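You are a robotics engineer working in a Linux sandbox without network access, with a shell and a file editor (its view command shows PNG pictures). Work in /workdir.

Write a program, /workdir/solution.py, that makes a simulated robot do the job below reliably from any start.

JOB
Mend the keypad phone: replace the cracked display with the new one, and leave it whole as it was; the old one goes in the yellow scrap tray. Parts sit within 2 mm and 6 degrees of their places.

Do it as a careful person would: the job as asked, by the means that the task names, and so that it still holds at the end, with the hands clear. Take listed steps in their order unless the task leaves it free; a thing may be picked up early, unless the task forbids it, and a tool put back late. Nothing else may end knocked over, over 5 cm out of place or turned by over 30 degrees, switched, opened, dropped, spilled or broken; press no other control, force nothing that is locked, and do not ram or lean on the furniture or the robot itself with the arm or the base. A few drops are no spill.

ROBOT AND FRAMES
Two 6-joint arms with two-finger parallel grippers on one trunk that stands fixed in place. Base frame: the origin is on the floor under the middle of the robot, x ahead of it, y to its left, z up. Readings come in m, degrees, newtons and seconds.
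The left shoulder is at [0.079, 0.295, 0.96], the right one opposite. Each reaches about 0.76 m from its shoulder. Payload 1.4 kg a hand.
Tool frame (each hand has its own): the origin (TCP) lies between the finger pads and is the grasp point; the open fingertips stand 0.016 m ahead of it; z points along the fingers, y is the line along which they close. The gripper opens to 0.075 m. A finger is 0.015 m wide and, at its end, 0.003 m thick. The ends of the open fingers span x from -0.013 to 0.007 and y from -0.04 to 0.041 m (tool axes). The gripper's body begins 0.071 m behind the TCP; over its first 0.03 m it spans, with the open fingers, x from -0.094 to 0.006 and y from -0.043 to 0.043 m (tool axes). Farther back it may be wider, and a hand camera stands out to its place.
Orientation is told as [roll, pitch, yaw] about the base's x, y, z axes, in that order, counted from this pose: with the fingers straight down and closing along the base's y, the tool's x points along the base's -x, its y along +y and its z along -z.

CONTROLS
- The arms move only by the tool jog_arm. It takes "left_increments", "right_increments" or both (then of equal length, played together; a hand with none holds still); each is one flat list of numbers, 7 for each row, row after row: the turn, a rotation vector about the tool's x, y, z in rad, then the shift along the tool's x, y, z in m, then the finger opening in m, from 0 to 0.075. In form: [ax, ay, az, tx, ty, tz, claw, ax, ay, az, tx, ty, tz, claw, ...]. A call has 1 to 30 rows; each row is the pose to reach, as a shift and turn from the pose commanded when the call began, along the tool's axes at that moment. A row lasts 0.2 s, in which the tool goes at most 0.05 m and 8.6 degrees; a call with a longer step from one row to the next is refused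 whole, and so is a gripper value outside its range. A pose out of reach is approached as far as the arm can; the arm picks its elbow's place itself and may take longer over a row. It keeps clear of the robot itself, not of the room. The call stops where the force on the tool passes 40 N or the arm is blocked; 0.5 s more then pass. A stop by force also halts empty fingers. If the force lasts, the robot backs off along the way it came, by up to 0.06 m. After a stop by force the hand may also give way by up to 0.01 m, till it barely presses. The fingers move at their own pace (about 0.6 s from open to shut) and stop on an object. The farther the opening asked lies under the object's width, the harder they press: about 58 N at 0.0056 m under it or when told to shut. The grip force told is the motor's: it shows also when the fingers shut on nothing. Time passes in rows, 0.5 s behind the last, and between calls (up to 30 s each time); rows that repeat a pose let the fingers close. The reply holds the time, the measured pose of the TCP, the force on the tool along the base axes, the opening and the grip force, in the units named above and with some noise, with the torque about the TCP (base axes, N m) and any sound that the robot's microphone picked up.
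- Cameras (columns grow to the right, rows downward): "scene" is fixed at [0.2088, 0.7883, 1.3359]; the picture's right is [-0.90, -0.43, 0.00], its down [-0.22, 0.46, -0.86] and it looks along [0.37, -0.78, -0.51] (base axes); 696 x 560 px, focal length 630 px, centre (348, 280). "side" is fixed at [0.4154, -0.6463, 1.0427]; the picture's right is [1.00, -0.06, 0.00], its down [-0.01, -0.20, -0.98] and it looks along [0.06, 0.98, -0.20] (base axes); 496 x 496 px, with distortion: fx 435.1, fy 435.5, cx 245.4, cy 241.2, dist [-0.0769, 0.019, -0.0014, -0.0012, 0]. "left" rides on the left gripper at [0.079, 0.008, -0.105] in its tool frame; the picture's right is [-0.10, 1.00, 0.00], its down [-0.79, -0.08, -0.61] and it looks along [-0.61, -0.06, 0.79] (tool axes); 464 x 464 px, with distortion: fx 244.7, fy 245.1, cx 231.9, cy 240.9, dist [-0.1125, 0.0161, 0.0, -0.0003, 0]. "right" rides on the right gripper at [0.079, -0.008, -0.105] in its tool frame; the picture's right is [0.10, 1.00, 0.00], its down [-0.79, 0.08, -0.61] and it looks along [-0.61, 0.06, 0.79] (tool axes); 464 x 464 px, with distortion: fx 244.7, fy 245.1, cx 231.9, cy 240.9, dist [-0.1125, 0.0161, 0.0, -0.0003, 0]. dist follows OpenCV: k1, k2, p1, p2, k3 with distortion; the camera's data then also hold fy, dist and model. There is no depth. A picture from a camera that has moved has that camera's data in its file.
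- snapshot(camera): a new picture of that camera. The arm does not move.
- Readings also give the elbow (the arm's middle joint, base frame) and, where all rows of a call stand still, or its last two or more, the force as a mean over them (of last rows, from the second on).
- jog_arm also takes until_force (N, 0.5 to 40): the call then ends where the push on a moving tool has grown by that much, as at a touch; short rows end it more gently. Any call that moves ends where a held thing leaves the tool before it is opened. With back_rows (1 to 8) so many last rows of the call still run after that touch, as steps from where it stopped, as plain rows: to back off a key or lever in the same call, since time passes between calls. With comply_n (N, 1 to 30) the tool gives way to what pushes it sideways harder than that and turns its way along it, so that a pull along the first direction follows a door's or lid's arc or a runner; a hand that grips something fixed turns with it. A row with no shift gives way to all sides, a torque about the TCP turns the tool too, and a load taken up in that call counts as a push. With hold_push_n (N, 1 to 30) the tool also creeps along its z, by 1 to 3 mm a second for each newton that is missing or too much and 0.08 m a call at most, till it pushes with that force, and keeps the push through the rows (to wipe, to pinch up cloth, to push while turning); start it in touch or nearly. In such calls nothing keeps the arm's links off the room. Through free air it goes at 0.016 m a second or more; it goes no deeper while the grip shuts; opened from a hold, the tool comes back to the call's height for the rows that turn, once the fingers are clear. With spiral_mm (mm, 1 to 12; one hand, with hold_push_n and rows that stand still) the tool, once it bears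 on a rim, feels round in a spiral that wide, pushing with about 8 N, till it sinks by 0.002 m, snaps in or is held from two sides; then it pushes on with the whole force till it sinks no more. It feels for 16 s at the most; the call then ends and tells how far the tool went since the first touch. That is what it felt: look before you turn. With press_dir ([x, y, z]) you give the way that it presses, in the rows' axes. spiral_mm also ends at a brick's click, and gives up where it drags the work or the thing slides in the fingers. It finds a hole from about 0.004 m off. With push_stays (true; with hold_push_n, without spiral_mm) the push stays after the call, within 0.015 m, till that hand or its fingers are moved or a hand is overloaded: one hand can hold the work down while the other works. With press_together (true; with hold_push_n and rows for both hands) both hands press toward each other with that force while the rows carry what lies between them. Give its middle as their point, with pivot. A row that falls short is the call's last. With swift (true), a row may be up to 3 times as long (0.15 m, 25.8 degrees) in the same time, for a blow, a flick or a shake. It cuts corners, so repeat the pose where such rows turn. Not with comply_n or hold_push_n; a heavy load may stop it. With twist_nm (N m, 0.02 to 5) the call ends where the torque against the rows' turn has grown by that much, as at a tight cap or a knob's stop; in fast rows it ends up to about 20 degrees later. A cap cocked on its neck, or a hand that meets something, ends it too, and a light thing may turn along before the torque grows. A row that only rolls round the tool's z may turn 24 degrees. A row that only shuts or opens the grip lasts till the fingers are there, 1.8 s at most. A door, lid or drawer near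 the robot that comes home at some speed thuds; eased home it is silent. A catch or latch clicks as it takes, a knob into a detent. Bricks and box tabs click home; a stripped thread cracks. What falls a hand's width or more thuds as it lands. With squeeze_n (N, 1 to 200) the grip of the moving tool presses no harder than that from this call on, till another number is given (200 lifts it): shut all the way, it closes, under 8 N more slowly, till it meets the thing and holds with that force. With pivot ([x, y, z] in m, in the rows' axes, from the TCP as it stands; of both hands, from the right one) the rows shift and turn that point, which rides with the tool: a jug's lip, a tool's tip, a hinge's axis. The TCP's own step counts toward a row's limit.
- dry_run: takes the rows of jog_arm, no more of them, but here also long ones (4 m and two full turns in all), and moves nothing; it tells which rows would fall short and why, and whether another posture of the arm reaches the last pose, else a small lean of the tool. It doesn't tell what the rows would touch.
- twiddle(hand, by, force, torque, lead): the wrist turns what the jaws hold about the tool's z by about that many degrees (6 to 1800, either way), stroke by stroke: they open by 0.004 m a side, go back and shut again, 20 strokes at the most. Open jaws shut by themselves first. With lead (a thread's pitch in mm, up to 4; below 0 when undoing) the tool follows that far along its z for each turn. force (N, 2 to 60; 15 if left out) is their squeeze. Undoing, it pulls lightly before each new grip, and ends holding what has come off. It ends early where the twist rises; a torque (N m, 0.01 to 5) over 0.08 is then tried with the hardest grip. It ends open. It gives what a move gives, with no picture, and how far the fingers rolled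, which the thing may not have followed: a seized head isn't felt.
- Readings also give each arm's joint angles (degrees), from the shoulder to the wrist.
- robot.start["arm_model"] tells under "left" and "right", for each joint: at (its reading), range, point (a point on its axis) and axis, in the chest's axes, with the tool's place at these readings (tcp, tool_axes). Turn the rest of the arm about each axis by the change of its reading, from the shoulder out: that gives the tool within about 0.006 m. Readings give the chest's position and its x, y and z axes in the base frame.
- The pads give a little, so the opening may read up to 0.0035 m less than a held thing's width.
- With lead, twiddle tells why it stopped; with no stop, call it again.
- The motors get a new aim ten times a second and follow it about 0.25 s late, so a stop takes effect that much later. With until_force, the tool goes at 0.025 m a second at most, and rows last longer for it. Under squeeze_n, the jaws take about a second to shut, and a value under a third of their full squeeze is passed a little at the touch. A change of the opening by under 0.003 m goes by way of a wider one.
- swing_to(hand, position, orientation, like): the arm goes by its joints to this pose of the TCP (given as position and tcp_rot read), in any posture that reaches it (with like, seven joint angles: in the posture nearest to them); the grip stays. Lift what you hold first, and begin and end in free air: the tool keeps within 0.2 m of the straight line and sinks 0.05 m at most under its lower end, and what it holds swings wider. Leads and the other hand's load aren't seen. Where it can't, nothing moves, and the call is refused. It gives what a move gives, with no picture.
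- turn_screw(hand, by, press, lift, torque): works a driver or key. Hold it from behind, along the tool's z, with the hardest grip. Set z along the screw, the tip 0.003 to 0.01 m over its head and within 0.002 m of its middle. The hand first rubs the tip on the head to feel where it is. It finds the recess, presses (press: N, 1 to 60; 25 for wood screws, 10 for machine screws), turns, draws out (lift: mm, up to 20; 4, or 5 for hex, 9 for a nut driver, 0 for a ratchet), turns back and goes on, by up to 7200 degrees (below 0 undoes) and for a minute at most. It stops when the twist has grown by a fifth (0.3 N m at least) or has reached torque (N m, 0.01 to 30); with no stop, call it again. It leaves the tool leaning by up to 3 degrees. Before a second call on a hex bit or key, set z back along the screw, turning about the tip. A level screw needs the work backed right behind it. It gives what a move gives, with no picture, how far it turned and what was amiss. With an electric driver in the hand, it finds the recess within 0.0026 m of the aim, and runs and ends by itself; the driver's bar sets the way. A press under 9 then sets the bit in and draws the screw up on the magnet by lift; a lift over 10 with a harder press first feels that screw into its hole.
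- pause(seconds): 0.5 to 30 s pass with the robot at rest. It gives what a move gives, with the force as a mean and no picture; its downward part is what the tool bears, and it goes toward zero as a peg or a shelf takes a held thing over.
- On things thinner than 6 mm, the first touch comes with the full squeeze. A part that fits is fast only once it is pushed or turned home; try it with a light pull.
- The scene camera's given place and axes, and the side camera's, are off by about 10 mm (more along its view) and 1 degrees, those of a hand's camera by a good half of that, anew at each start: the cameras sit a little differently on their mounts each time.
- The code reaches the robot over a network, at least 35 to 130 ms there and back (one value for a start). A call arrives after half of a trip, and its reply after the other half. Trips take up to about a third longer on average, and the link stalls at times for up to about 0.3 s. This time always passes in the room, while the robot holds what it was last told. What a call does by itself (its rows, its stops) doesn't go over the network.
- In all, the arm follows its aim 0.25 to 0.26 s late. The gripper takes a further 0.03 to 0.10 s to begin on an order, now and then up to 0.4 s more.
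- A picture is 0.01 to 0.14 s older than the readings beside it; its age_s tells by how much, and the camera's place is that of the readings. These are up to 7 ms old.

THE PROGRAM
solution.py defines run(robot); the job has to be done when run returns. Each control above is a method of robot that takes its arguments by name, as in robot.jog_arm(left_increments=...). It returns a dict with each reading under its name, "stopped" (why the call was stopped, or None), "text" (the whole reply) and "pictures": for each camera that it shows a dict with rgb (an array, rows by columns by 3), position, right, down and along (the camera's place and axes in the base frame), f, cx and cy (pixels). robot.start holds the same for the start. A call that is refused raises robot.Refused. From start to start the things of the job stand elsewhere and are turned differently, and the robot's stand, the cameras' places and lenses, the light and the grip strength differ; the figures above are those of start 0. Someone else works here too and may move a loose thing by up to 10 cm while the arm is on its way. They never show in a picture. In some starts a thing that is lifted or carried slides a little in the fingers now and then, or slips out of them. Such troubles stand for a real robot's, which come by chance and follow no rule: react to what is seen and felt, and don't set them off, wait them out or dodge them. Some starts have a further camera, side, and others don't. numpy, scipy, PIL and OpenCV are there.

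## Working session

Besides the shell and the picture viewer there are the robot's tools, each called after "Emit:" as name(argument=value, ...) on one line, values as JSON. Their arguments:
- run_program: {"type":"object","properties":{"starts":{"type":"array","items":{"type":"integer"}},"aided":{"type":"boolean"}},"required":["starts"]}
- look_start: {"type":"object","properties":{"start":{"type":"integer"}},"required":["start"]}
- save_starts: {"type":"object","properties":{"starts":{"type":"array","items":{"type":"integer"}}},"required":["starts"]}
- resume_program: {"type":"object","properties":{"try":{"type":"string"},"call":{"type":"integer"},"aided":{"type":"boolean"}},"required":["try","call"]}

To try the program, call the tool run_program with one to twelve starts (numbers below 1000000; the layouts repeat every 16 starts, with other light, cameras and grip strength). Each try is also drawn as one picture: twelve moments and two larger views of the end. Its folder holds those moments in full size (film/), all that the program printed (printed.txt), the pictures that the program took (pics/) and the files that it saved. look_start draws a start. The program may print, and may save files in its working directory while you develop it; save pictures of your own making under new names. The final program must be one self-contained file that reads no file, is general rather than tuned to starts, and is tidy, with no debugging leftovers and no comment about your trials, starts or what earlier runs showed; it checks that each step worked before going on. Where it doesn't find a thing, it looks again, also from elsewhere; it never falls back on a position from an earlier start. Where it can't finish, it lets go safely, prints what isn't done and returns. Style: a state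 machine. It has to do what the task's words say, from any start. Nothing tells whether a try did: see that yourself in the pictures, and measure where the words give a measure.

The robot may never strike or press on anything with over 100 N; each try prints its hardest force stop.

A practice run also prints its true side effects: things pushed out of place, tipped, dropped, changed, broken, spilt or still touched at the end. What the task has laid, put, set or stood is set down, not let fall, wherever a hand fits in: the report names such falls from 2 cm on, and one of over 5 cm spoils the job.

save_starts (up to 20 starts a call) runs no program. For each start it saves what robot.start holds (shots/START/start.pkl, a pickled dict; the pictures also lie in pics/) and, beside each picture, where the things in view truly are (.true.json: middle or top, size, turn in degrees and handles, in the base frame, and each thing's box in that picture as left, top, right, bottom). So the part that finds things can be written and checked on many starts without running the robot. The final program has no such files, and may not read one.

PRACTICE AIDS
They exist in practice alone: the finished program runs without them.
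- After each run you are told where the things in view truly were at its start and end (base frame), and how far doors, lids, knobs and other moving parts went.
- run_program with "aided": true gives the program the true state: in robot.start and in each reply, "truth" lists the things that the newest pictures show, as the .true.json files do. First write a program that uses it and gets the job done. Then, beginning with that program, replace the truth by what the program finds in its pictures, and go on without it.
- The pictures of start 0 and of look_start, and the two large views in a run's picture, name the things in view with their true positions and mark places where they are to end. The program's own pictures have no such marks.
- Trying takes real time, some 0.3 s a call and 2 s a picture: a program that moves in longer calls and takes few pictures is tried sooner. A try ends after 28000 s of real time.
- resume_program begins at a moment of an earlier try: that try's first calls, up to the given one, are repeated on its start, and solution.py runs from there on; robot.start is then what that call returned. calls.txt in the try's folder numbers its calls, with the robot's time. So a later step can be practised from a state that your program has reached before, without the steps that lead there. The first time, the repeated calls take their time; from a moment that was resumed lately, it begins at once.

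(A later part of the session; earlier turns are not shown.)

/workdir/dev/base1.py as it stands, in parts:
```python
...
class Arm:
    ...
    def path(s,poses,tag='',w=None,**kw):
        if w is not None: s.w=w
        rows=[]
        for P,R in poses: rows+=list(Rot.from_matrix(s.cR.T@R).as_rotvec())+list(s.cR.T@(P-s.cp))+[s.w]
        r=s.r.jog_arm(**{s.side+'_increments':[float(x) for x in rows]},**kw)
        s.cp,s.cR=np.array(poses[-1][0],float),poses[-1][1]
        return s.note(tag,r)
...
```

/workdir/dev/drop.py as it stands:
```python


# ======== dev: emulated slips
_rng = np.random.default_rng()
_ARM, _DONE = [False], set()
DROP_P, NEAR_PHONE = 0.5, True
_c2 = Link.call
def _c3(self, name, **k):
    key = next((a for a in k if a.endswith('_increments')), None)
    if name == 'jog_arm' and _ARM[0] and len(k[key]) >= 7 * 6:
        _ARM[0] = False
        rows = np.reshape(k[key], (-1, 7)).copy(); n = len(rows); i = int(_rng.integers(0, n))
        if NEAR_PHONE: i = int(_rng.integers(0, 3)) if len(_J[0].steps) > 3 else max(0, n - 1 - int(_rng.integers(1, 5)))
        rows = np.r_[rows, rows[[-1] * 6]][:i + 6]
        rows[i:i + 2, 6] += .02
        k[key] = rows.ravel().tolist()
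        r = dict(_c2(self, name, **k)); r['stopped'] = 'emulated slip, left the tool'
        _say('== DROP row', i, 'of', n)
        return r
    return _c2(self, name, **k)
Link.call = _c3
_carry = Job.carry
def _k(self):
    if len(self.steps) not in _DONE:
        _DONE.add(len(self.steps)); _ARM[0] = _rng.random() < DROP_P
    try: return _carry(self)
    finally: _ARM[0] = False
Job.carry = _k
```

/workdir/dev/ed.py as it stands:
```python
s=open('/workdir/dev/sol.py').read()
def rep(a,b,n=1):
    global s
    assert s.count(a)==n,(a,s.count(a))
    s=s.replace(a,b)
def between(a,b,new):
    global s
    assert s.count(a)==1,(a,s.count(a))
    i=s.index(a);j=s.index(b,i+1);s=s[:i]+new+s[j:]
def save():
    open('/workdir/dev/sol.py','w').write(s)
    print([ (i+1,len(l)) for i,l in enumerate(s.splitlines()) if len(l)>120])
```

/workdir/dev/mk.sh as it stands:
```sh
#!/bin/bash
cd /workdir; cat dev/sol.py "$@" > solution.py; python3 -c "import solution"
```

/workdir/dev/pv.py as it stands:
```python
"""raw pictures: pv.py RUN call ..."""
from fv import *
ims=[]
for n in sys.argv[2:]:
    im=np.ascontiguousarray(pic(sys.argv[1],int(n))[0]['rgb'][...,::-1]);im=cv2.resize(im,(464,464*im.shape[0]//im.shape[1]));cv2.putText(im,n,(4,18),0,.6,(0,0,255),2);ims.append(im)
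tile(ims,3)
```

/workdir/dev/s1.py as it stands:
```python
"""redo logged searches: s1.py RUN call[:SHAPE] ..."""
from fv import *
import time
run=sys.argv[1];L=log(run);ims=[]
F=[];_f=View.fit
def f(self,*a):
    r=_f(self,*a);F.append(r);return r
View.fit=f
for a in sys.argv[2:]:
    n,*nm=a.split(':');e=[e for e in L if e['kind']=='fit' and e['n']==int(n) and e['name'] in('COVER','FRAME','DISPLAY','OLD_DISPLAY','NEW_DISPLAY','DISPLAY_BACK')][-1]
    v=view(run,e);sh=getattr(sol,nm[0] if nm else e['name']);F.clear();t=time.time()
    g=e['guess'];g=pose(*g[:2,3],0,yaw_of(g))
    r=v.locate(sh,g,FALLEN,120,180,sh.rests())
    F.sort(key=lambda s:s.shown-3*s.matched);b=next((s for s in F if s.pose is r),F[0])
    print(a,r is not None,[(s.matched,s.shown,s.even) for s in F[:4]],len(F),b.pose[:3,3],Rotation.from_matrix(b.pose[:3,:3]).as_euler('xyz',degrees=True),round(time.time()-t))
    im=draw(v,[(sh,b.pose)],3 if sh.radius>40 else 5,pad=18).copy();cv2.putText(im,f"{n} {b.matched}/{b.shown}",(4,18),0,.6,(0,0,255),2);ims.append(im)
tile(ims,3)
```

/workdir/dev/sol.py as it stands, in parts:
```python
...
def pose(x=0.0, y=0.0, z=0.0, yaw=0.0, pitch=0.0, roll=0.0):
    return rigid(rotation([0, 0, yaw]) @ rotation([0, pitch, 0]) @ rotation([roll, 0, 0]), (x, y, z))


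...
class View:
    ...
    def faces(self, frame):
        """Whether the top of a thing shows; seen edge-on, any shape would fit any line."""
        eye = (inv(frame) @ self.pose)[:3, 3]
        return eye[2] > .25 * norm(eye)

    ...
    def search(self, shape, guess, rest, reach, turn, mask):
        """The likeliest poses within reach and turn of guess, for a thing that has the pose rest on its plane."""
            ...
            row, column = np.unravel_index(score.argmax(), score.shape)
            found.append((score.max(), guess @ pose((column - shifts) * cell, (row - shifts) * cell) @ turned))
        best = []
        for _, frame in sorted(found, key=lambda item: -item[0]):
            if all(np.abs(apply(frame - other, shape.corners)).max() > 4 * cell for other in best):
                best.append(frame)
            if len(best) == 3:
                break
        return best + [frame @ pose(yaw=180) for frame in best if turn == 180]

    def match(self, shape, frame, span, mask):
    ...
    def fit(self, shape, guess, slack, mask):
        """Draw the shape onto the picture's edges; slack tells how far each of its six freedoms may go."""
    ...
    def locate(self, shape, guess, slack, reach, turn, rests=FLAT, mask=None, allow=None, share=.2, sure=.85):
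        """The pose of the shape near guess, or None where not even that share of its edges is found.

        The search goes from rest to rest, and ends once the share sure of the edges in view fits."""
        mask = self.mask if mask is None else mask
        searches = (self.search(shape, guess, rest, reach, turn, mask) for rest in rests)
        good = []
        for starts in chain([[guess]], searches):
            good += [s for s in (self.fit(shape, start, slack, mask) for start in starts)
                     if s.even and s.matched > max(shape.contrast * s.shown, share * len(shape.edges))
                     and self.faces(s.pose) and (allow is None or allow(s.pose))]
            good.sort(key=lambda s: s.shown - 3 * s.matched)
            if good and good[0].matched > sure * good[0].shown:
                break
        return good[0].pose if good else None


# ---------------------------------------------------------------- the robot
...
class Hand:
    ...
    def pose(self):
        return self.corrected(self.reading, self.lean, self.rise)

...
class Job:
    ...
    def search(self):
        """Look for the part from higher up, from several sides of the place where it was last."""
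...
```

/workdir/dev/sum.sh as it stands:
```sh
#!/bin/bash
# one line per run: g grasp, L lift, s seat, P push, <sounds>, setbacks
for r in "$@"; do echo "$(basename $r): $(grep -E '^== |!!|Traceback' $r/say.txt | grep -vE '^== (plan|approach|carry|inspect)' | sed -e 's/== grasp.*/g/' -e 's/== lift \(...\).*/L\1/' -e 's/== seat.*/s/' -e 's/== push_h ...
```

View /tmp/a.png

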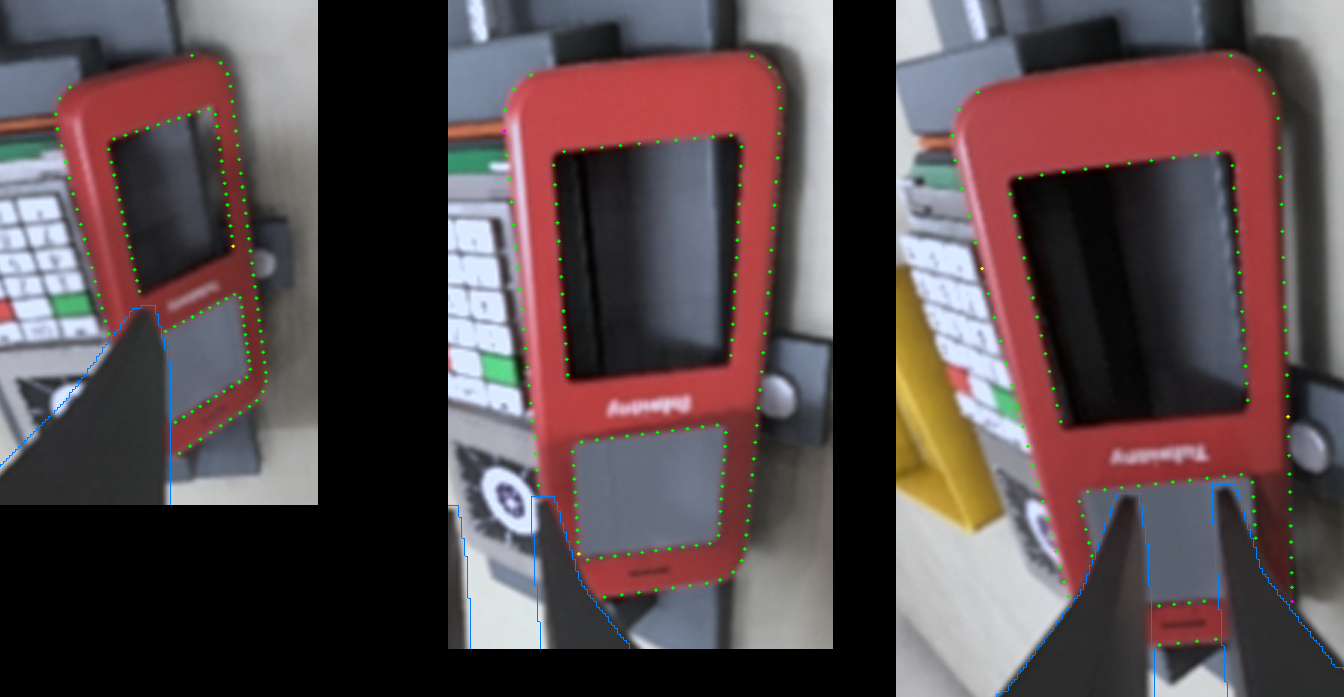

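```bash
cd /workdir && python3 - <<'E'
import sys; sys.path.insert(0,'dev')
from ed import *
rep("        return best + [frame @ pose(yaw=180) for frame in best if turn == 180]\n","        return best\n")
between("        searches = (self.search(","            if good and good[0].matched > sure",'''        searches = (self.search(shape, guess, rest, reach, turn, mask) for rest in rests)

        def sightings(starts):
            return [s for s in (self.fit(shape, start, slack, mask) for start in starts)
                    if s.even and s.matched > max(shape.contrast * s.shown, share * len(shape.edges))
                    and self.faces(s.pose) and (allow is None or allow(s.pose))]

        good = []
        for found in map(sightings, chain([[guess]], searches)):
            end_for_end = sightings(s.pose @ pose(yaw=180) for s in found) if turn == 180 else []
            good = sorted(good + found + end_for_end, key=lambda s: s.shown - 3 * s.matched)
''')
save()
E
python3 dev/s1.py 032_start46 30; dev/mk.sh dev/trace.py dev/drop.py
```

```text
[]
30 True [(119, 120, True), (119, 120, True), (102, 117, True), (98, 116, True)] 6 [478.1 232.2  23. ] [-48.4  -3.5  -3.6] 1
```

Emit:
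run_program(starts=[49,50,51,54,55,56,58,59])

```text
start 49: the program ran to its end; ended at 427 s after 282 calls; force stops 0; side effects: none; picture: runs/033_start49/film.png
truly, at the start (base frame, m): rubber keypad middle [0.468, 0.2, 0.78], turned -90.0 degrees; new display middle [0.38, 0.077, 0.756], turned -109.0 degrees; red front cover middle [0.49, 0.2, 0.777], turned -90.0 degrees; cracked display middle [0.516, 0.2, 0.777], turned -90.0 degrees; yellow scrap tray top [0.542, 0.03, 0.744], turned -105.0 degrees; green spares mat middle [0.38, 0.077, 0.747], turned -109.0 degrees; yellow scrap tray middle [0.542, 0.03, 0.754], turned -105.0 degrees; green ribbed mat middle [0.435, 0.454, 0.749], turned -104.0 degrees
truly, at the end (base frame, m): rubber keypad middle [0.468, 0.2, 0.78], turned -90.0 degrees; new display middle [0.516, 0.2, 0.777], turned -90.0 degrees; steel display frame middle [0.49, 0.2, 0.777], turned -90.0 degrees; red front cover middle [0.49, 0.2, 0.777], turned -90.0 degrees; cracked display middle [0.534, 0.035, 0.746], turned -120.0 degrees; yellow scrap tray top [0.541, 0.031, 0.744], turned -105.0 degrees; green ribbed mat middle [0.435, 0.454, 0.749], turned -104.0 degrees; green spares mat middle [0.38, 0.077, 0.747], turned -109.0 degrees

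start 50: the program ran to its end; ended at 413 s after 266 calls; force stops 0; side effects: none; picture: runs/033_start50/film.png
truly, at the start (base frame, m): rubber keypad middle [0.368, 0.1, 0.78], turned -90.0 degrees; new display middle [0.263, -0.047, 0.756], turned -112.0 degrees; steel display frame middle [0.39, 0.1, 0.777], turned -90.0 degrees; red front cover middle [0.39, 0.1, 0.777], turned -90.0 degrees; cracked display middle [0.416, 0.1, 0.777], turned -90.0 degrees; yellow scrap tray top [0.439, -0.085, 0.744], turned -89.0 degrees; green spares mat middle [0.263, -0.047, 0.747], turned -112.0 degrees; yellow scrap tray middle [0.439, -0.085, 0.754], turned -89.0 degrees; green ribbed mat middle [0.352, 0.355, 0.749], turned -115.0 degrees; keypad phone leaflet middle [0.682, 0.116, 0.873], turned -87.0 degrees
truly, at the end (base frame, m): rubber keypad middle [0.368, 0.1, 0.78], turned -90.0 degrees; new display middle [0.416, 0.1, 0.777], turned -90.0 degrees; steel display frame middle [0.39, 0.1, 0.777], turned -90.0 degrees; red front cover middle [0.39, 0.1, 0.777], turned -90.0 degrees; cracked display middle [0.432, -0.081, 0.746], turned -140.0 degrees; yellow scrap tray top [0.439, -0.087, 0.744], turned -90.0 degrees; green ribbed mat middle [0.352, 0.355, 0.749], turned -115.0 degrees; green spares mat middle [0.263, -0.047, 0.747], turned -112.0 degrees; yellow scrap tray middle [0.439, -0.087, 0.754], turned -90.0 degrees

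start 51: the program ran to its end; ended at 190 s after 50 calls; force stops 0; side effects: none; picture: runs/033_start51/film.png
truly, at the start (base frame, m): rubber keypad middle [0.418, 0.2, 0.78], turned -90.0 degrees; new display middle [0.35, -0.022, 0.756], turned -69.0 degrees; steel display frame middle [0.44, 0.2, 0.777], turned -90.0 degrees; red front cover middle [0.44, 0.2, 0.777], turned -90.0 degrees; cracked display middle [0.466, 0.2, 0.777], turned -90.0 degrees; yellow scrap tray top [0.492, -0.028, 0.744], turned -109.0 degrees; green spares mat middle [0.35, -0.022, 0.747], turned -69.0 degrees; green ribbed mat middle [0.383, 0.407, 0.749], turned -78.0 degrees; yellow scrap tray middle [0.492, -0.028, 0.754], turned -109.0 degrees
truly, at the end (base frame, m): rubber keypad middle [0.418, 0.2, 0.78], turned -90.0 degrees; new display middle [0.35, -0.022, 0.756], turned -69.0 degrees; steel display frame middle [0.44, 0.2, 0.777], turned -90.0 degrees; red front cover middle [0.434, 0.275, 0.751], turned 84.0 degrees; cracked display middle [0.466, 0.2, 0.777], turned -90.0 degrees; yellow scrap tray top [0.492, -0.028, 0.744], turned -109.0 degrees; green ribbed mat middle [0.383, 0.407, 0.749], turned -78.0 degrees; green spares mat middle [0.35, -0.022, 0.747], turned -69.0 degrees; yellow scrap tray middle [0.492, -0.028, 0.754], turned -109.0 degrees
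The cover is not to be found.
Not done: the cover is not put in its place on the ribbed mat.
Not done: the display frame is not put in its place on the ribbed mat.
Not done: the cracked display is not put in its place on the scrap tray.
Not done: the new display is not put in its place on the phone.
Not done: the display frame is not put in its place on the phone.
Not done: the cover is not put in its place on the phone.

start 54: the program ran to its end; ended at 378 s after 244 calls; force stops 0; side effects: none; picture: runs/033_start54/film.png
truly, at the start (base frame, m): rubber keypad middle [0.418, 0.2, 0.78], turned -90.0 degrees; new display middle [0.379, 0.06, 0.756], turned -56.0 degrees; steel display frame middle [0.44, 0.2, 0.777], turned -90.0 degrees; red front cover middle [0.44, 0.2, 0.777], turned -90.0 degrees; cracked display middle [0.466, 0.2, 0.777], turned -90.0 degrees; yellow scrap tray top [0.522, 0.074, 0.744], turned -92.0 degrees; green spares mat middle [0.379, 0.06, 0.747], turned -56.0 degrees; green ribbed mat middle [0.408, 0.418, 0.749], turned -67.0 degrees; yellow scrap tray middle [0.522, 0.074, 0.754], turned -92.0 degrees
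truly, at the end (base frame, m): rubber keypad middle [0.418, 0.2, 0.78], turned -90.0 degrees; new display middle [0.466, 0.2, 0.777], turned -89.0 degrees; steel display frame middle [0.44, 0.2, 0.777], turned -90.0 degrees; red front cover middle [0.44, 0.2, 0.777], turned -90.0 degrees; cracked display middle [0.512, 0.069, 0.746], turned -51.0 degrees; yellow scrap tray top [0.519, 0.077, 0.744], turned -93.0 degrees; green ribbed mat middle [0.408, 0.418, 0.749], turned -67.0 degrees; green spares mat middle [0.379, 0.06, 0.747], turned -56.0 degrees; yellow scrap tray middle [0.519, 0.077, 0.754], turned -93.0 degrees

start 55: the program ran to its end; ended at 513 s after 127 calls; force stops 0; side effects: none; picture: runs/033_start55/film.png
truly, at the start (base frame, m): rubber keypad middle [0.418, 0.15, 0.78], turned -90.0 degrees; new display middle [0.377, -0.047, 0.756], turned -90.0 degrees; steel display frame middle [0.44, 0.15, 0.777], turned -90.0 degrees; red front cover middle [0.44, 0.15, 0.777], turned -90.0 degrees; cracked display middle [0.466, 0.15, 0.777], turned -90.0 degrees; yellow scrap tray top [0.521, -0.024, 0.744], turned -80.0 degrees; green ribbed mat middle [0.375, 0.364, 0.749], turned -77.0 degrees; green spares mat middle [0.377, -0.047, 0.747], turned -90.0 degrees; yellow scrap tray middle [0.521, -0.024, 0.754], turned -80.0 degrees; keypad phone leaflet middle [0.746, 0.047, 0.873], turned -76.0 degrees
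truly, at the end (base frame, m): rubber keypad middle [0.418, 0.15, 0.78], turned -90.0 degrees; new display middle [0.377, -0.047, 0.756], turned -90.0 degrees; steel display frame middle [0.44, 0.15, 0.777], turned -90.0 degrees; red front cover middle [0.438, 0.229, 0.75], turned 86.0 degrees; cracked display middle [0.466, 0.15, 0.777], turned -90.0 degrees; yellow scrap tray top [0.521, -0.024, 0.744], turned -80.0 degrees; green ribbed mat middle [0.375, 0.364, 0.749], turned -77.0 degrees; green spares mat middle [0.377, -0.047, 0.747], turned -90.0 degrees; yellow scrap tray middle [0.521, -0.024, 0.754], turned -80.0 degrees
Not done: the cover is not put in its place on the ribbed mat.
Not done: the display frame is not put in its place on the ribbed mat.
Not done: the cracked display is not put in its place on the scrap tray.
Not done: the new display is not put in its place on the phone.
Not done: the display frame is not put in its place on the phone.
Not done: the cover is not put in its place on the phone.

start 56: the program ran to its end; ended at 323 s after 211 calls; force stops 0; side effects: none; picture: runs/033_start56/film.png
truly, at the start (base frame, m): rubber keypad middle [0.368, 0.2, 0.78], turned -90.0 degrees; new display middle [0.319, 0.059, 0.756], turned -64.0 degrees; steel display frame middle [0.39, 0.2, 0.777], turned -90.0 degrees; red front cover middle [0.39, 0.2, 0.777], turned -90.0 degrees; cracked display middle [0.416, 0.2, 0.777], turned -90.0 degrees; yellow scrap tray top [0.497, -0.021, 0.744], turned -97.0 degrees; green spares mat middle [0.319, 0.059, 0.747], turned -64.0 degrees; yellow scrap tray middle [0.497, -0.021, 0.754], turned -97.0 degrees; green ribbed mat middle [0.453, 0.461, 0.749], turned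 -104.0 degrees; keypad phone leaflet middle [0.695, 0.285, 0.873], turned -92.0 degrees
truly, at the end (base frame, m): rubber keypad middle [0.368, 0.2, 0.78], turned -90.0 degrees; new display middle [0.416, 0.2, 0.777], turned -90.0 degrees; steel display frame middle [0.39, 0.2, 0.777], turned -90.0 degrees; red front cover middle [0.39, 0.2, 0.777], turned -90.0 degrees; cracked display middle [0.487, -0.015, 0.746], turned -129.0 degrees; yellow scrap tray top [0.497, -0.02, 0.744], turned -97.0 degrees; green ribbed mat middle [0.453, 0.461, 0.749], turned -104.0 degrees; green spares mat middle [0.318, 0.058, 0.747], turned -64.0 degrees; yellow scrap tray middle [0.497, -0.02, 0.754], turned -97.0 degrees; keypad phone leaflet middle [0.695, 0.285, 0.873], turned -92.0 degrees

start 58: the program ran to its end; ended at 197 s after 80 calls; force stops 0; side effects: none; picture: runs/033_start58/film.png
truly, at the start (base frame, m): rubber keypad middle [0.468, 0.15, 0.78], turned -90.0 degrees; new display middle [0.366, -0.017, 0.756], turned -95.0 degrees; red front cover middle [0.49, 0.15, 0.777], turned -90.0 degrees; cracked display middle [0.516, 0.15, 0.777], turned -90.0 degrees; yellow scrap tray top [0.548, -0.028, 0.744], turned -89.0 degrees; green spares mat middle [0.366, -0.017, 0.747], turned -95.0 degrees; green ribbed mat middle [0.467, 0.365, 0.749], turned -114.0 degrees; yellow scrap tray middle [0.548, -0.028, 0.754], turned -89.0 degrees
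truly, at the end (base frame, m): rubber keypad middle [0.46, 0.22, 0.746], turned 91.0 degrees; new display middle [0.366, -0.017, 0.756], turned -95.0 degrees; steel display frame middle [0.488, 0.208, 0.752], turned 88.0 degrees; red front cover middle [0.499, 0.438, 0.755], turned -114.0 degrees; cracked display middle [0.516, 0.15, 0.777], turned -90.0 degrees; yellow scrap tray top [0.548, -0.028, 0.744], turned -89.0 degrees; green ribbed mat middle [0.467, 0.365, 0.749], turned -114.0 degrees; green spares mat middle [0.366, -0.017, 0.747], turned -95.0 degrees
The display frame is not to be found.
Not done: the display frame is not put in its place on the ribbed mat.
Not done: the cracked display is not put in its place on the scrap tray.
Not done: the new display is not put in its place on the phone.
Not done: the display frame is not put in its place on the phone.
Not done: the cover is not put in its place on the phone.

start 59: the program ran to its end; ended at 294 s after 102 calls; force stops 0; side effects: none; picture: runs/033_start59/film.png
truly, at the start (base frame, m): rubber keypad middle [0.468, 0.15, 0.78], turned -90.0 degrees; new display middle [0.404, -0.021, 0.756], turned -83.0 degrees; steel display frame middle [0.49, 0.15, 0.777], turned -90.0 degrees; red front cover middle [0.49, 0.15, 0.777], turned -90.0 degrees; cracked display middle [0.516, 0.15, 0.777], turned -90.0 degrees; yellow scrap tray top [0.551, -0.005, 0.744], turned -77.0 degrees; green spares mat middle [0.404, -0.021, 0.747], turned -83.0 degrees; green ribbed mat middle [0.475, 0.381, 0.749], turned -115.0 degrees; yellow scrap tray middle [0.551, -0.005, 0.754], turned -77.0 degrees
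truly, at the end (base frame, m): rubber keypad middle [0.468, 0.15, 0.78], turned -90.0 degrees; new display middle [0.404, -0.021, 0.756], turned -83.0 degrees; steel display frame middle [0.49, 0.15, 0.777], turned -90.0 degrees; red front cover middle [0.488, 0.233, 0.75], turned 83.0 degrees; cracked display middle [0.516, 0.15, 0.777], turned -90.0 degrees; yellow scrap tray top [0.551, -0.005, 0.744], turned -77.0 degrees; green ribbed mat middle [0.475, 0.381, 0.749], turned -115.0 degrees; green spares mat middle [0.404, -0.021, 0.747], turned -83.0 degrees
Not done: the cover is not put in its place on the ribbed mat.
Not done: the display frame is not put in its place on the ribbed mat.
Not done: the cracked display is not put in its place on the scrap tray.
Not done: the new display is not put in its place on the phone.
Not done: the display frame is not put in its place on the phone.
Not done: the cover is not put in its place on the phone.
```

```bash
cd /workdir && dev/sum.sh runs/033* | sed 's/{Not done.*//'; python3 dev/pv.py 033_start55 $(grep snapshot runs/033_start55/calls.txt | awk '{print $1}' | sed -n '6,11p' | tr '\n' ' '); dev/mk.sh dev/trace.py
```

```text
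033_start49:  g Lcov <pop> {DROP row 0 of 16} {LOST} SEARCH {FOUND  phone [-1, 1, 35, 0, 1, 0]} g Lcov d | g Ldis <pop> d | g <pop> Lcra {DROP row 0 of 9} {LOST} SEARCH {FOUND  phone [26, 2, 37, 0, -2, 1]} g Lcra d | g Lnew s P <snap> | g Ldis {DROP row 8 of 12} {LOST} SEARCH {FOUND  phone [-21, 85, 4, -7, 1, -3]} g Ldis s P g <snap> g <pop> Ldis s P <snap> | g Lcov {DROP row 12 of 15} {LOST} SEARCH {FOUND  phone [0, 72, 4, -14, 1, -6]} g g Lcov s P <snap> | END 
033_start50:  g <pop> Lcov {DROP row 1 of 15} {LOST} SEARCH {FOUND  phone [12, 40, 19, -48, -1, 1]} {ALT} g Lcov d | g Ldis <pop> {DROP row 1 of 13} {LOST} SEARCH {FOUND  phone [5, 24, 37, -2, -1, -2]} g Ldis d | g <pop> Lcra {DROP row 2 of 11} {LOST} SEARCH {FOUND  scrap  [-12, 88, 3, 1, -1, -2]} g Lcra d | g Lnew {DROP row 6 of 10} {LOST} SEARCH {FOUND  phone [-37, -68, 2, 0, 0, -24]} g {ALT} g Lnew d g Lnew s P <snap> | g Ldis s P <snap> | g Lcov s P <snap> | END 
033_start51:  g Lcov <pop> {DROP row 1 of 14} {LOST} SEARCH {FOUND  phone [1, 78, 11, -11, -1, -7]} SEARCH {The cover is not to be found.} END 
033_start54:  g Lcov <pop> d | g g g Ldis <pop> d | g Lcra <pop> {DROP row 2 of 7} {LOST} SEARCH {FOUND  phone [-22, -77, 4, -2, 2, 166]} g Lcra d | g Lnew s P <snap> | g Ldis s P <snap> | g Lcov {DROP row 11 of 14} {LOST} SEARCH {FOUND  phone [-7, 36, 24, -42, 0, 2]} {ALT} g Lcov d g Lcov s P <snap> | END 
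033_start55:  g Lcov <pop> {DROP row 1 of 14} {LOST} SEARCH {FOUND  phone [-6, 82, 9, 36, -5, 174]} {ALT} SEARCH {FOUND  phone [-14, 80, 9, -7, 6, -4]} SEARCH {FOUND  phone [-4, 78, -2, -7, 3, -4]} {ALT} SEARCH {FOUND  phone [-4, 78, 0, -7, 3, -5]} {ALT} SEARCH {FOUND  phone [-4, 78, 0, -7, 3, -4]} SEARCH {FOUND  phone [-4, 76, 1, -10, 4, -4]} SEARCH {FOUND  phone [-4, 78, 0, -7, 3, -5]} SEARCH {FOUND  phone [-12, 79, 10, -6, 6, -4]} SEARCH {FOUND  phone [-6, 78, -1, -7, 4, -4]} END 
033_start56:  g Lcov <pop> {DROP row 2 of 17} {LOST} SEARCH {FOUND  phone [1, 70, 6, -13, 1, 5]} g Lcov d | g Ldis <pop> d | g Lcra <pop> {DROP row 0 of 12} {LOST} SEARCH {FOUND  phone [20, -2, 37, -1, 4, -3]} g Lcra d | g Lnew {DROP row 4 of 9} {LOST} SEARCH {FOUND  phone [-31, -74, 1, 1, 0, 16]} g Lnew s P <snap> | g Ldis s P <snap> | g Lcov s P <snap> | END 
033_start58:  g Lcov <pop> {DROP row 0 of 14} {LOST} SEARCH {FOUND  phone [3, 9, 33, 0, 1, 0]} g Lcov d | g Ldis <pop> {DROP row 2 of 11} {LOST} SEARCH {The display frame is not to be found.} END 
033_start59:  g Lcov <pop> {DROP row 1 of 15} {LOST} SEARCH {FOUND  ribbed [74, -130, -2, -7, 2, 18]} {ALT} g SEARCH {FOUND  ribbed [73, -128, -2, -6, 1, 18]} SEARCH {FOUND  phone [-4, 81, 1, -7, 1, -7]} SEARCH {FOUND  phone [-3, 82, 1, -5, 1, -7]} SEARCH {FOUND  ribbed [73, -128, -2, -5, 1, 18]} g SEARCH {FOUND  ribbed [72, -128, 0, -4, 2, 18]} g SEARCH {FOUND  ribbed [73, -128, -1, -5, 1, 18]} {ALT} g SEARCH {FOUND  phone [-4, 80, -1, -6, 1, -7]} g SEARCH {FOUND  phone [-4, 81, 1, -8, 1, -7]} END 
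```

View /tmp/a.png

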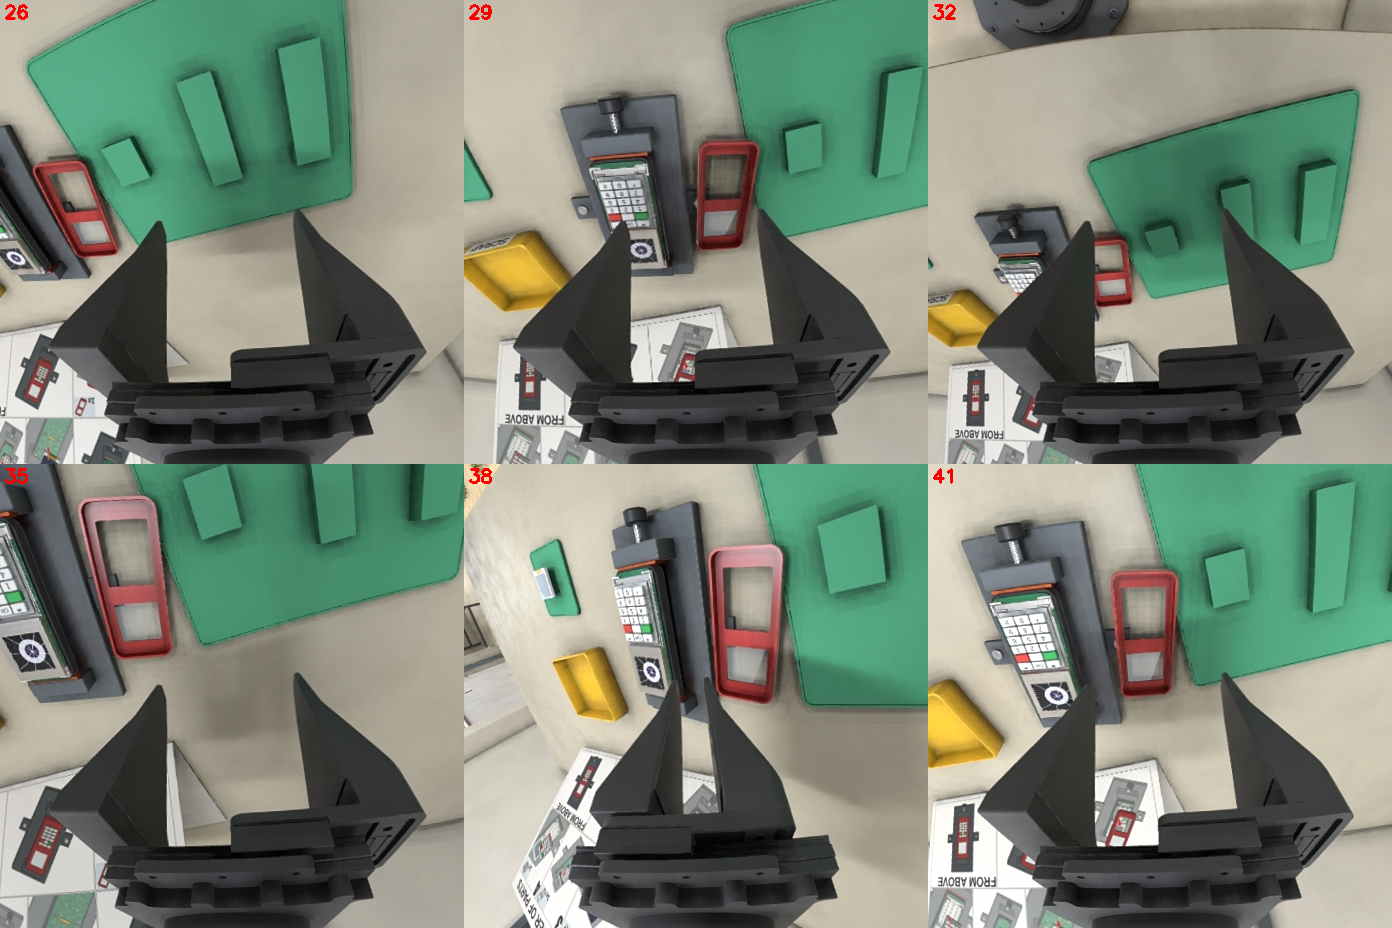

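Emit:
run_program(starts=[60,61,62,63,64,65,66,67,68,69,70,71])

```text
start 60: the program ran to its end; ended at 271 s after 187 calls; force stops 0; side effects: none; picture: runs/034_start60/film.png
truly, at the start (base frame, m): rubber keypad middle [0.418, 0.15, 0.78], turned -90.0 degrees; new display middle [0.302, 0.054, 0.756], turned -106.0 degrees; red front cover middle [0.44, 0.15, 0.777], turned -90.0 degrees; cracked display middle [0.466, 0.15, 0.777], turned -90.0 degrees; yellow scrap tray top [0.497, -0.031, 0.744], turned 106.0 degrees; green spares mat middle [0.302, 0.054, 0.747], turned -106.0 degrees; yellow scrap tray middle [0.497, -0.031, 0.754], turned 106.0 degrees; green ribbed mat middle [0.357, 0.392, 0.749], turned -96.0 degrees
truly, at the end (base frame, m): rubber keypad middle [0.335, 0.399, 0.759], turned -96.0 degrees; new display middle [0.302, 0.054, 0.756], turned -106.0 degrees; steel display frame middle [0.358, 0.397, 0.756], turned -96.0 degrees; red front cover middle [0.364, 0.471, 0.755], turned -96.0 degrees; cracked display middle [0.466, 0.15, 0.777], turned -90.0 degrees; yellow scrap tray top [0.497, -0.031, 0.744], turned 106.0 degrees; green spares mat middle [0.302, 0.054, 0.747], turned -106.0 degrees; yellow scrap tray middle [0.497, -0.031, 0.754], turned 106.0 degrees; green ribbed mat middle [0.357, 0.392, 0.749], turned -96.0 degrees; keypad phone leaflet middle [0.722, 0.071, 0.873], turned -81.0 degrees
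Not done: the cracked display is not put in its place on the scrap tray.
Not done: the new display is not put in its place on the phone.
Not done: the display frame is not put in its place on the phone.
Not done: the cover is not put in its place on the phone.

start 61: the program ran to its end; ended at 271 s after 166 calls; force stops 0; side effects: none; picture: runs/034_start61/film.png
truly, at the start (base frame, m): rubber keypad middle [0.418, 0.0, 0.78], turned -90.0 degrees; new display middle [0.363, -0.223, 0.756], turned -81.0 degrees; steel display frame middle [0.44, 0.0, 0.777], turned -90.0 degrees; red front cover middle [0.44, 0.0, 0.777], turned -90.0 degrees; cracked display middle [0.466, 0.0, 0.777], turned -90.0 degrees; yellow scrap tray top [0.55, -0.152, 0.744], turned -112.0 degrees; green spares mat middle [0.363, -0.223, 0.747], turned -81.0 degrees; yellow scrap tray middle [0.55, -0.152, 0.754], turned -112.0 degrees; green ribbed mat middle [0.451, 0.238, 0.749], turned -79.0 degrees; keypad phone leaflet middle [0.759, -0.059, 0.873], turned -88.0 degrees
truly, at the end (base frame, m): rubber keypad middle [0.418, 0.0, 0.78], turned -90.0 degrees; new display middle [0.466, 0.0, 0.777], turned -90.0 degrees; steel display frame middle [0.44, 0.0, 0.777], turned -90.0 degrees; red front cover middle [0.44, 0.0, 0.777], turned -90.0 degrees; cracked display middle [0.543, -0.154, 0.746], turned -75.0 degrees; yellow scrap tray top [0.55, -0.152, 0.744], turned -112.0 degrees; green spares mat middle [0.363, -0.223, 0.747], turned -81.0 degrees; green ribbed mat middle [0.451, 0.238, 0.749], turned -79.0 degrees; yellow scrap tray middle [0.55, -0.152, 0.754], turned -112.0 degrees

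start 62: the program ran to its end; ended at 301 s after 185 calls; force stops 0; side effects: none; picture: runs/034_start62/film.png
truly, at the start (base frame, m): rubber keypad middle [0.468, 0.2, 0.78], turned -90.0 degrees; new display middle [0.394, 0.028, 0.756], turned -61.0 degrees; steel display frame middle [0.49, 0.2, 0.777], turned -90.0 degrees; red front cover middle [0.49, 0.2, 0.777], turned -90.0 degrees; cracked display middle [0.516, 0.2, 0.777], turned -90.0 degrees; yellow scrap tray top [0.536, 0.032, 0.744], turned -79.0 degrees; green spares mat middle [0.394, 0.028, 0.747], turned -61.0 degrees; yellow scrap tray middle [0.536, 0.032, 0.754], turned -79.0 degrees; green ribbed mat middle [0.468, 0.439, 0.749], turned -70.0 degrees
truly, at the end (base frame, m): rubber keypad middle [0.468, 0.2, 0.78], turned -90.0 degrees; new display middle [0.516, 0.2, 0.777], turned -90.0 degrees; steel display frame middle [0.49, 0.2, 0.777], turned -90.0 degrees; red front cover middle [0.49, 0.2, 0.777], turned -90.0 degrees; cracked display middle [0.527, 0.037, 0.746], turned -117.0 degrees; yellow scrap tray top [0.536, 0.032, 0.744], turned -79.0 degrees; green ribbed mat middle [0.468, 0.439, 0.749], turned -70.0 degrees; green spares mat middle [0.394, 0.028, 0.747], turned -61.0 degrees

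start 63: the program ran to its end; ended at 282 s after 181 calls; force stops 0; side effects: none; picture: runs/034_start63/film.png
truly, at the start (base frame, m): rubber keypad middle [0.368, 0.1, 0.78], turned -90.0 degrees; new display middle [0.27, -0.03, 0.756], turned -61.0 degrees; steel display frame middle [0.39, 0.1, 0.777], turned -90.0 degrees; red front cover middle [0.39, 0.1, 0.777], turned -90.0 degrees; cracked display middle [0.416, 0.1, 0.777], turned -90.0 degrees; yellow scrap tray top [0.447, -0.047, 0.744], turned -107.0 degrees; green spares mat middle [0.27, -0.03, 0.747], turned -61.0 degrees; yellow scrap tray middle [0.447, -0.047, 0.754], turned -107.0 degrees; green ribbed mat middle [0.412, 0.33, 0.749], turned -88.0 degrees; keypad phone leaflet middle [0.649, 0.016, 0.873], turned -85.0 degrees
truly, at the end (base frame, m): rubber keypad middle [0.368, 0.1, 0.78], turned -90.0 degrees; new display middle [0.416, 0.1, 0.777], turned -90.0 degrees; steel display frame middle [0.39, 0.1, 0.777], turned -90.0 degrees; red front cover middle [0.39, 0.1, 0.777], turned -90.0 degrees; cracked display middle [0.441, -0.039, 0.746], turned -133.0 degrees; yellow scrap tray top [0.447, -0.047, 0.744], turned -107.0 degrees; green ribbed mat middle [0.412, 0.33, 0.749], turned -88.0 degrees; green spares mat middle [0.27, -0.03, 0.747], turned -61.0 degrees; yellow scrap tray middle [0.447, -0.047, 0.754], turned -107.0 degrees

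start 64: the program ran to its end; ended at 465 s after 238 calls; force stops 0; side effects: none; picture: runs/034_start64/film.png
truly, at the start (base frame, m): rubber keypad middle [0.518, 0.2, 0.78], turned -90.0 degrees; new display middle [0.448, -0.02, 0.756], turned -63.0 degrees; red front cover middle [0.54, 0.2, 0.777], turned -90.0 degrees; cracked display middle [0.566, 0.2, 0.777], turned -90.0 degrees; yellow scrap tray top [0.586, -0.029, 0.744], turned -81.0 degrees; green spares mat middle [0.448, -0.02, 0.747], turned -63.0 degrees; yellow scrap tray middle [0.586, -0.029, 0.754], turned -81.0 degrees; green ribbed mat middle [0.548, 0.462, 0.749], turned -89.0 degrees
truly, at the end (base frame, m): rubber keypad middle [0.518, 0.2, 0.78], turned -90.0 degrees; new display middle [0.566, 0.2, 0.777], turned -90.0 degrees; steel display frame middle [0.54, 0.2, 0.777], turned -90.0 degrees; red front cover middle [0.54, 0.2, 0.777], turned -90.0 degrees; cracked display middle [0.581, -0.033, 0.746], turned -61.0 degrees; yellow scrap tray top [0.585, -0.029, 0.744], turned -81.0 degrees; green ribbed mat middle [0.548, 0.462, 0.749], turned -89.0 degrees; green spares mat middle [0.448, -0.02, 0.747], turned -63.0 degrees

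start 65: the program ran to its end; ended at 289 s after 186 calls; force stops 0; side effects: none; picture: runs/034_start65/film.png
truly, at the start (base frame, m): rubber keypad middle [0.468, 0.2, 0.78], turned -90.0 degrees; new display middle [0.38, 0.077, 0.756], turned -109.0 degrees; red front cover middle [0.49, 0.2, 0.777], turned -90.0 degrees; cracked display middle [0.516, 0.2, 0.777], turned -90.0 degrees; yellow scrap tray top [0.542, 0.03, 0.744], turned -105.0 degrees; green spares mat middle [0.38, 0.077, 0.747], turned -109.0 degrees; green ribbed mat middle [0.435, 0.454, 0.749], turned -104.0 degrees; yellow scrap tray middle [0.542, 0.03, 0.754], turned -105.0 degrees
truly, at the end (base frame, m): rubber keypad middle [0.468, 0.2, 0.78], turned -90.0 degrees; new display middle [0.516, 0.2, 0.777], turned -90.0 degrees; steel display frame middle [0.49, 0.2, 0.777], turned -90.0 degrees; red front cover middle [0.49, 0.2, 0.777], turned -90.0 degrees; cracked display middle [0.53, 0.037, 0.746], turned -121.0 degrees; yellow scrap tray top [0.541, 0.03, 0.744], turned -105.0 degrees; green ribbed mat middle [0.435, 0.454, 0.749], turned -104.0 degrees; green spares mat middle [0.38, 0.077, 0.747], turned -109.0 degrees

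start 66: the program ran to its end; ended at 274 s after 178 calls; force stops 0; side effects: none; picture: runs/034_start66/film.png
truly, at the start (base frame, m): rubber keypad middle [0.368, 0.1, 0.78], turned -90.0 degrees; new display middle [0.263, -0.047, 0.756], turned -112.0 degrees; steel display frame middle [0.39, 0.1, 0.777], turned -90.0 degrees; red front cover middle [0.39, 0.1, 0.777], turned -90.0 degrees; cracked display middle [0.416, 0.1, 0.777], turned -90.0 degrees; yellow scrap tray top [0.44, -0.085, 0.744], turned -89.0 degrees; green spares mat middle [0.263, -0.047, 0.747], turned -112.0 degrees; yellow scrap tray middle [0.44, -0.085, 0.754], turned -89.0 degrees; green ribbed mat middle [0.352, 0.355, 0.749], turned -115.0 degrees
truly, at the end (base frame, m): rubber keypad middle [0.368, 0.1, 0.78], turned -90.0 degrees; new display middle [0.416, 0.1, 0.777], turned -90.0 degrees; steel display frame middle [0.39, 0.1, 0.777], turned -90.0 degrees; red front cover middle [0.39, 0.1, 0.777], turned -90.0 degrees; cracked display middle [0.433, -0.076, 0.746], turned -140.0 degrees; yellow scrap tray top [0.439, -0.085, 0.744], turned -89.0 degrees; green ribbed mat middle [0.352, 0.355, 0.749], turned -115.0 degrees; green spares mat middle [0.263, -0.047, 0.747], turned -112.0 degrees; yellow scrap tray middle [0.439, -0.085, 0.754], turned -89.0 degrees

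start 67: the program ran to its end; ended at 232 s after 154 calls; force stops 0; side effects: none; picture: runs/034_start67/film.png
truly, at the start (base frame, m): rubber keypad middle [0.418, 0.2, 0.78], turned -90.0 degrees; new display middle [0.35, -0.022, 0.756], turned -69.0 degrees; steel display frame middle [0.44, 0.2, 0.777], turned -90.0 degrees; red front cover middle [0.44, 0.2, 0.777], turned -90.0 degrees; cracked display middle [0.466, 0.2, 0.777], turned -90.0 degrees; yellow scrap tray top [0.492, -0.028, 0.744], turned -109.0 degrees; green spares mat middle [0.35, -0.022, 0.747], turned -69.0 degrees; green ribbed mat middle [0.383, 0.407, 0.749], turned -78.0 degrees; yellow scrap tray middle [0.492, -0.028, 0.754], turned -109.0 degrees; keypad phone leaflet middle [0.74, 0.122, 0.873], turned -105.0 degrees
truly, at the end (base frame, m): rubber keypad middle [0.418, 0.2, 0.78], turned -90.0 degrees; new display middle [0.466, 0.2, 0.777], turned -90.0 degrees; steel display frame middle [0.44, 0.2, 0.777], turned -90.0 degrees; red front cover middle [0.44, 0.2, 0.777], turned -90.0 degrees; cracked display middle [0.486, -0.02, 0.746], turned -130.0 degrees; yellow scrap tray top [0.492, -0.028, 0.744], turned -109.0 degrees; green ribbed mat middle [0.383, 0.407, 0.749], turned -78.0 degrees; green spares mat middle [0.35, -0.022, 0.747], turned -69.0 degrees; yellow scrap tray middle [0.492, -0.028, 0.754], turned -109.0 degrees

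start 68: the program ran to its end; ended at 473 s after 274 calls; force stops 0; side effects: none; picture: runs/034_start68/film.png
truly, at the start (base frame, m): rubber keypad middle [0.468, 0.05, 0.78], turned -90.0 degrees; new display middle [0.405, -0.107, 0.756], turned -91.0 degrees; red front cover middle [0.49, 0.05, 0.777], turned -90.0 degrees; cracked display middle [0.516, 0.05, 0.777], turned -90.0 degrees; yellow scrap tray top [0.525, -0.112, 0.744], turned -90.0 degrees; green spares mat middle [0.405, -0.107, 0.747], turned -91.0 degrees; yellow scrap tray middle [0.525, -0.112, 0.754], turned -90.0 degrees; green ribbed mat middle [0.434, 0.28, 0.749], turned -115.0 degrees
truly, at the end (base frame, m): rubber keypad middle [0.468, 0.05, 0.78], turned -90.0 degrees; new display middle [0.516, 0.05, 0.777], turned -90.0 degrees; steel display frame middle [0.49, 0.05, 0.777], turned -90.0 degrees; red front cover middle [0.49, 0.05, 0.777], turned -90.0 degrees; cracked display middle [0.518, -0.107, 0.746], turned -135.0 degrees; yellow scrap tray top [0.524, -0.112, 0.744], turned -90.0 degrees; green ribbed mat middle [0.434, 0.28, 0.749], turned -115.0 degrees; green spares mat middle [0.405, -0.108, 0.747], turned -91.0 degrees; yellow scrap tray middle [0.524, -0.112, 0.754], turned -90.0 degrees

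start 69: the program ran to its end; ended at 388 s after 227 calls; force stops 0; side effects: none; picture: runs/034_start69/film.png
truly, at the start (base frame, m): rubber keypad middle [0.468, 0.1, 0.78], turned -90.0 degrees; new display middle [0.391, -0.059, 0.756], turned -81.0 degrees; steel display frame middle [0.49, 0.1, 0.777], turned -90.0 degrees; red front cover middle [0.49, 0.1, 0.777], turned -90.0 degrees; cracked display middle [0.516, 0.1, 0.777], turned -90.0 degrees; yellow scrap tray top [0.594, -0.131, 0.744], turned -72.0 degrees; green spares mat middle [0.391, -0.059, 0.747], turned -81.0 degrees; yellow scrap tray middle [0.594, -0.131, 0.754], turned -72.0 degrees; green ribbed mat middle [0.548, 0.363, 0.749], turned -104.0 degrees
truly, at the end (base frame, m): rubber keypad middle [0.468, 0.1, 0.78], turned -90.0 degrees; new display middle [0.516, 0.1, 0.777], turned -90.0 degrees; steel display frame middle [0.49, 0.1, 0.777], turned -90.0 degrees; red front cover middle [0.49, 0.1, 0.777], turned -90.0 degrees; cracked display middle [0.584, -0.135, 0.746], turned -70.0 degrees; yellow scrap tray top [0.594, -0.132, 0.744], turned -73.0 degrees; green ribbed mat middle [0.548, 0.363, 0.749], turned -104.0 degrees; green spares mat middle [0.391, -0.059, 0.747], turned -81.0 degrees; yellow scrap tray middle [0.594, -0.132, 0.754], turned -73.0 degrees

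start 70: the program ran to its end; ended at 284 s after 180 calls; force stops 0; side effects: none; picture: runs/034_start70/film.png
truly, at the start (base frame, m): rubber keypad middle [0.418, 0.2, 0.78], turned -90.0 degrees; new display middle [0.379, 0.06, 0.756], turned -56.0 degrees; steel display frame middle [0.44, 0.2, 0.777], turned -90.0 degrees; red front cover middle [0.44, 0.2, 0.777], turned -90.0 degrees; cracked display middle [0.466, 0.2, 0.777], turned -90.0 degrees; yellow scrap tray top [0.522, 0.074, 0.744], turned -92.0 degrees; green spares mat middle [0.379, 0.06, 0.747], turned -56.0 degrees; green ribbed mat middle [0.408, 0.418, 0.749], turned -67.0 degrees; yellow scrap tray middle [0.522, 0.074, 0.754], turned -92.0 degrees
truly, at the end (base frame, m): rubber keypad middle [0.418, 0.2, 0.78], turned -90.0 degrees; new display middle [0.466, 0.2, 0.777], turned -89.0 degrees; steel display frame middle [0.44, 0.2, 0.777], turned -90.0 degrees; red front cover middle [0.44, 0.2, 0.777], turned -90.0 degrees; cracked display middle [0.513, 0.08, 0.746], turned -116.0 degrees; yellow scrap tray top [0.522, 0.074, 0.744], turned -92.0 degrees; green ribbed mat middle [0.408, 0.418, 0.749], turned -67.0 degrees; green spares mat middle [0.379, 0.06, 0.747], turned -56.0 degrees; yellow scrap tray middle [0.522, 0.074, 0.754], turned -92.0 degrees

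start 71: the program ran to its end; ended at 259 s after 163 calls; force stops 0; side effects: none; picture: runs/034_start71/film.png
truly, at the start (base frame, m): rubber keypad middle [0.418, 0.15, 0.78], turned -90.0 degrees; new display middle [0.377, -0.047, 0.756], turned -90.0 degrees; steel display frame middle [0.44, 0.15, 0.777], turned -90.0 degrees; red front cover middle [0.44, 0.15, 0.777], turned -90.0 degrees; cracked display middle [0.466, 0.15, 0.777], turned -90.0 degrees; yellow scrap tray top [0.521, -0.024, 0.744], turned -80.0 degrees; green spares mat middle [0.377, -0.047, 0.747], turned -90.0 degrees; green ribbed mat middle [0.375, 0.364, 0.749], turned -77.0 degrees; yellow scrap tray middle [0.521, -0.024, 0.754], turned -80.0 degrees
truly, at the end (base frame, m): rubber keypad middle [0.418, 0.15, 0.78], turned -90.0 degrees; new display middle [0.466, 0.15, 0.777], turned -90.0 degrees; steel display frame middle [0.44, 0.15, 0.777], turned -90.0 degrees; red front cover middle [0.44, 0.15, 0.777], turned -90.0 degrees; cracked display middle [0.51, -0.017, 0.746], turned -124.0 degrees; yellow scrap tray top [0.521, -0.023, 0.744], turned -80.0 degrees; green ribbed mat middle [0.375, 0.364, 0.749], turned -77.0 degrees; green spares mat middle [0.377, -0.047, 0.747], turned -90.0 degrees; yellow scrap tray middle [0.521, -0.023, 0.754], turned -80.0 degrees
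```

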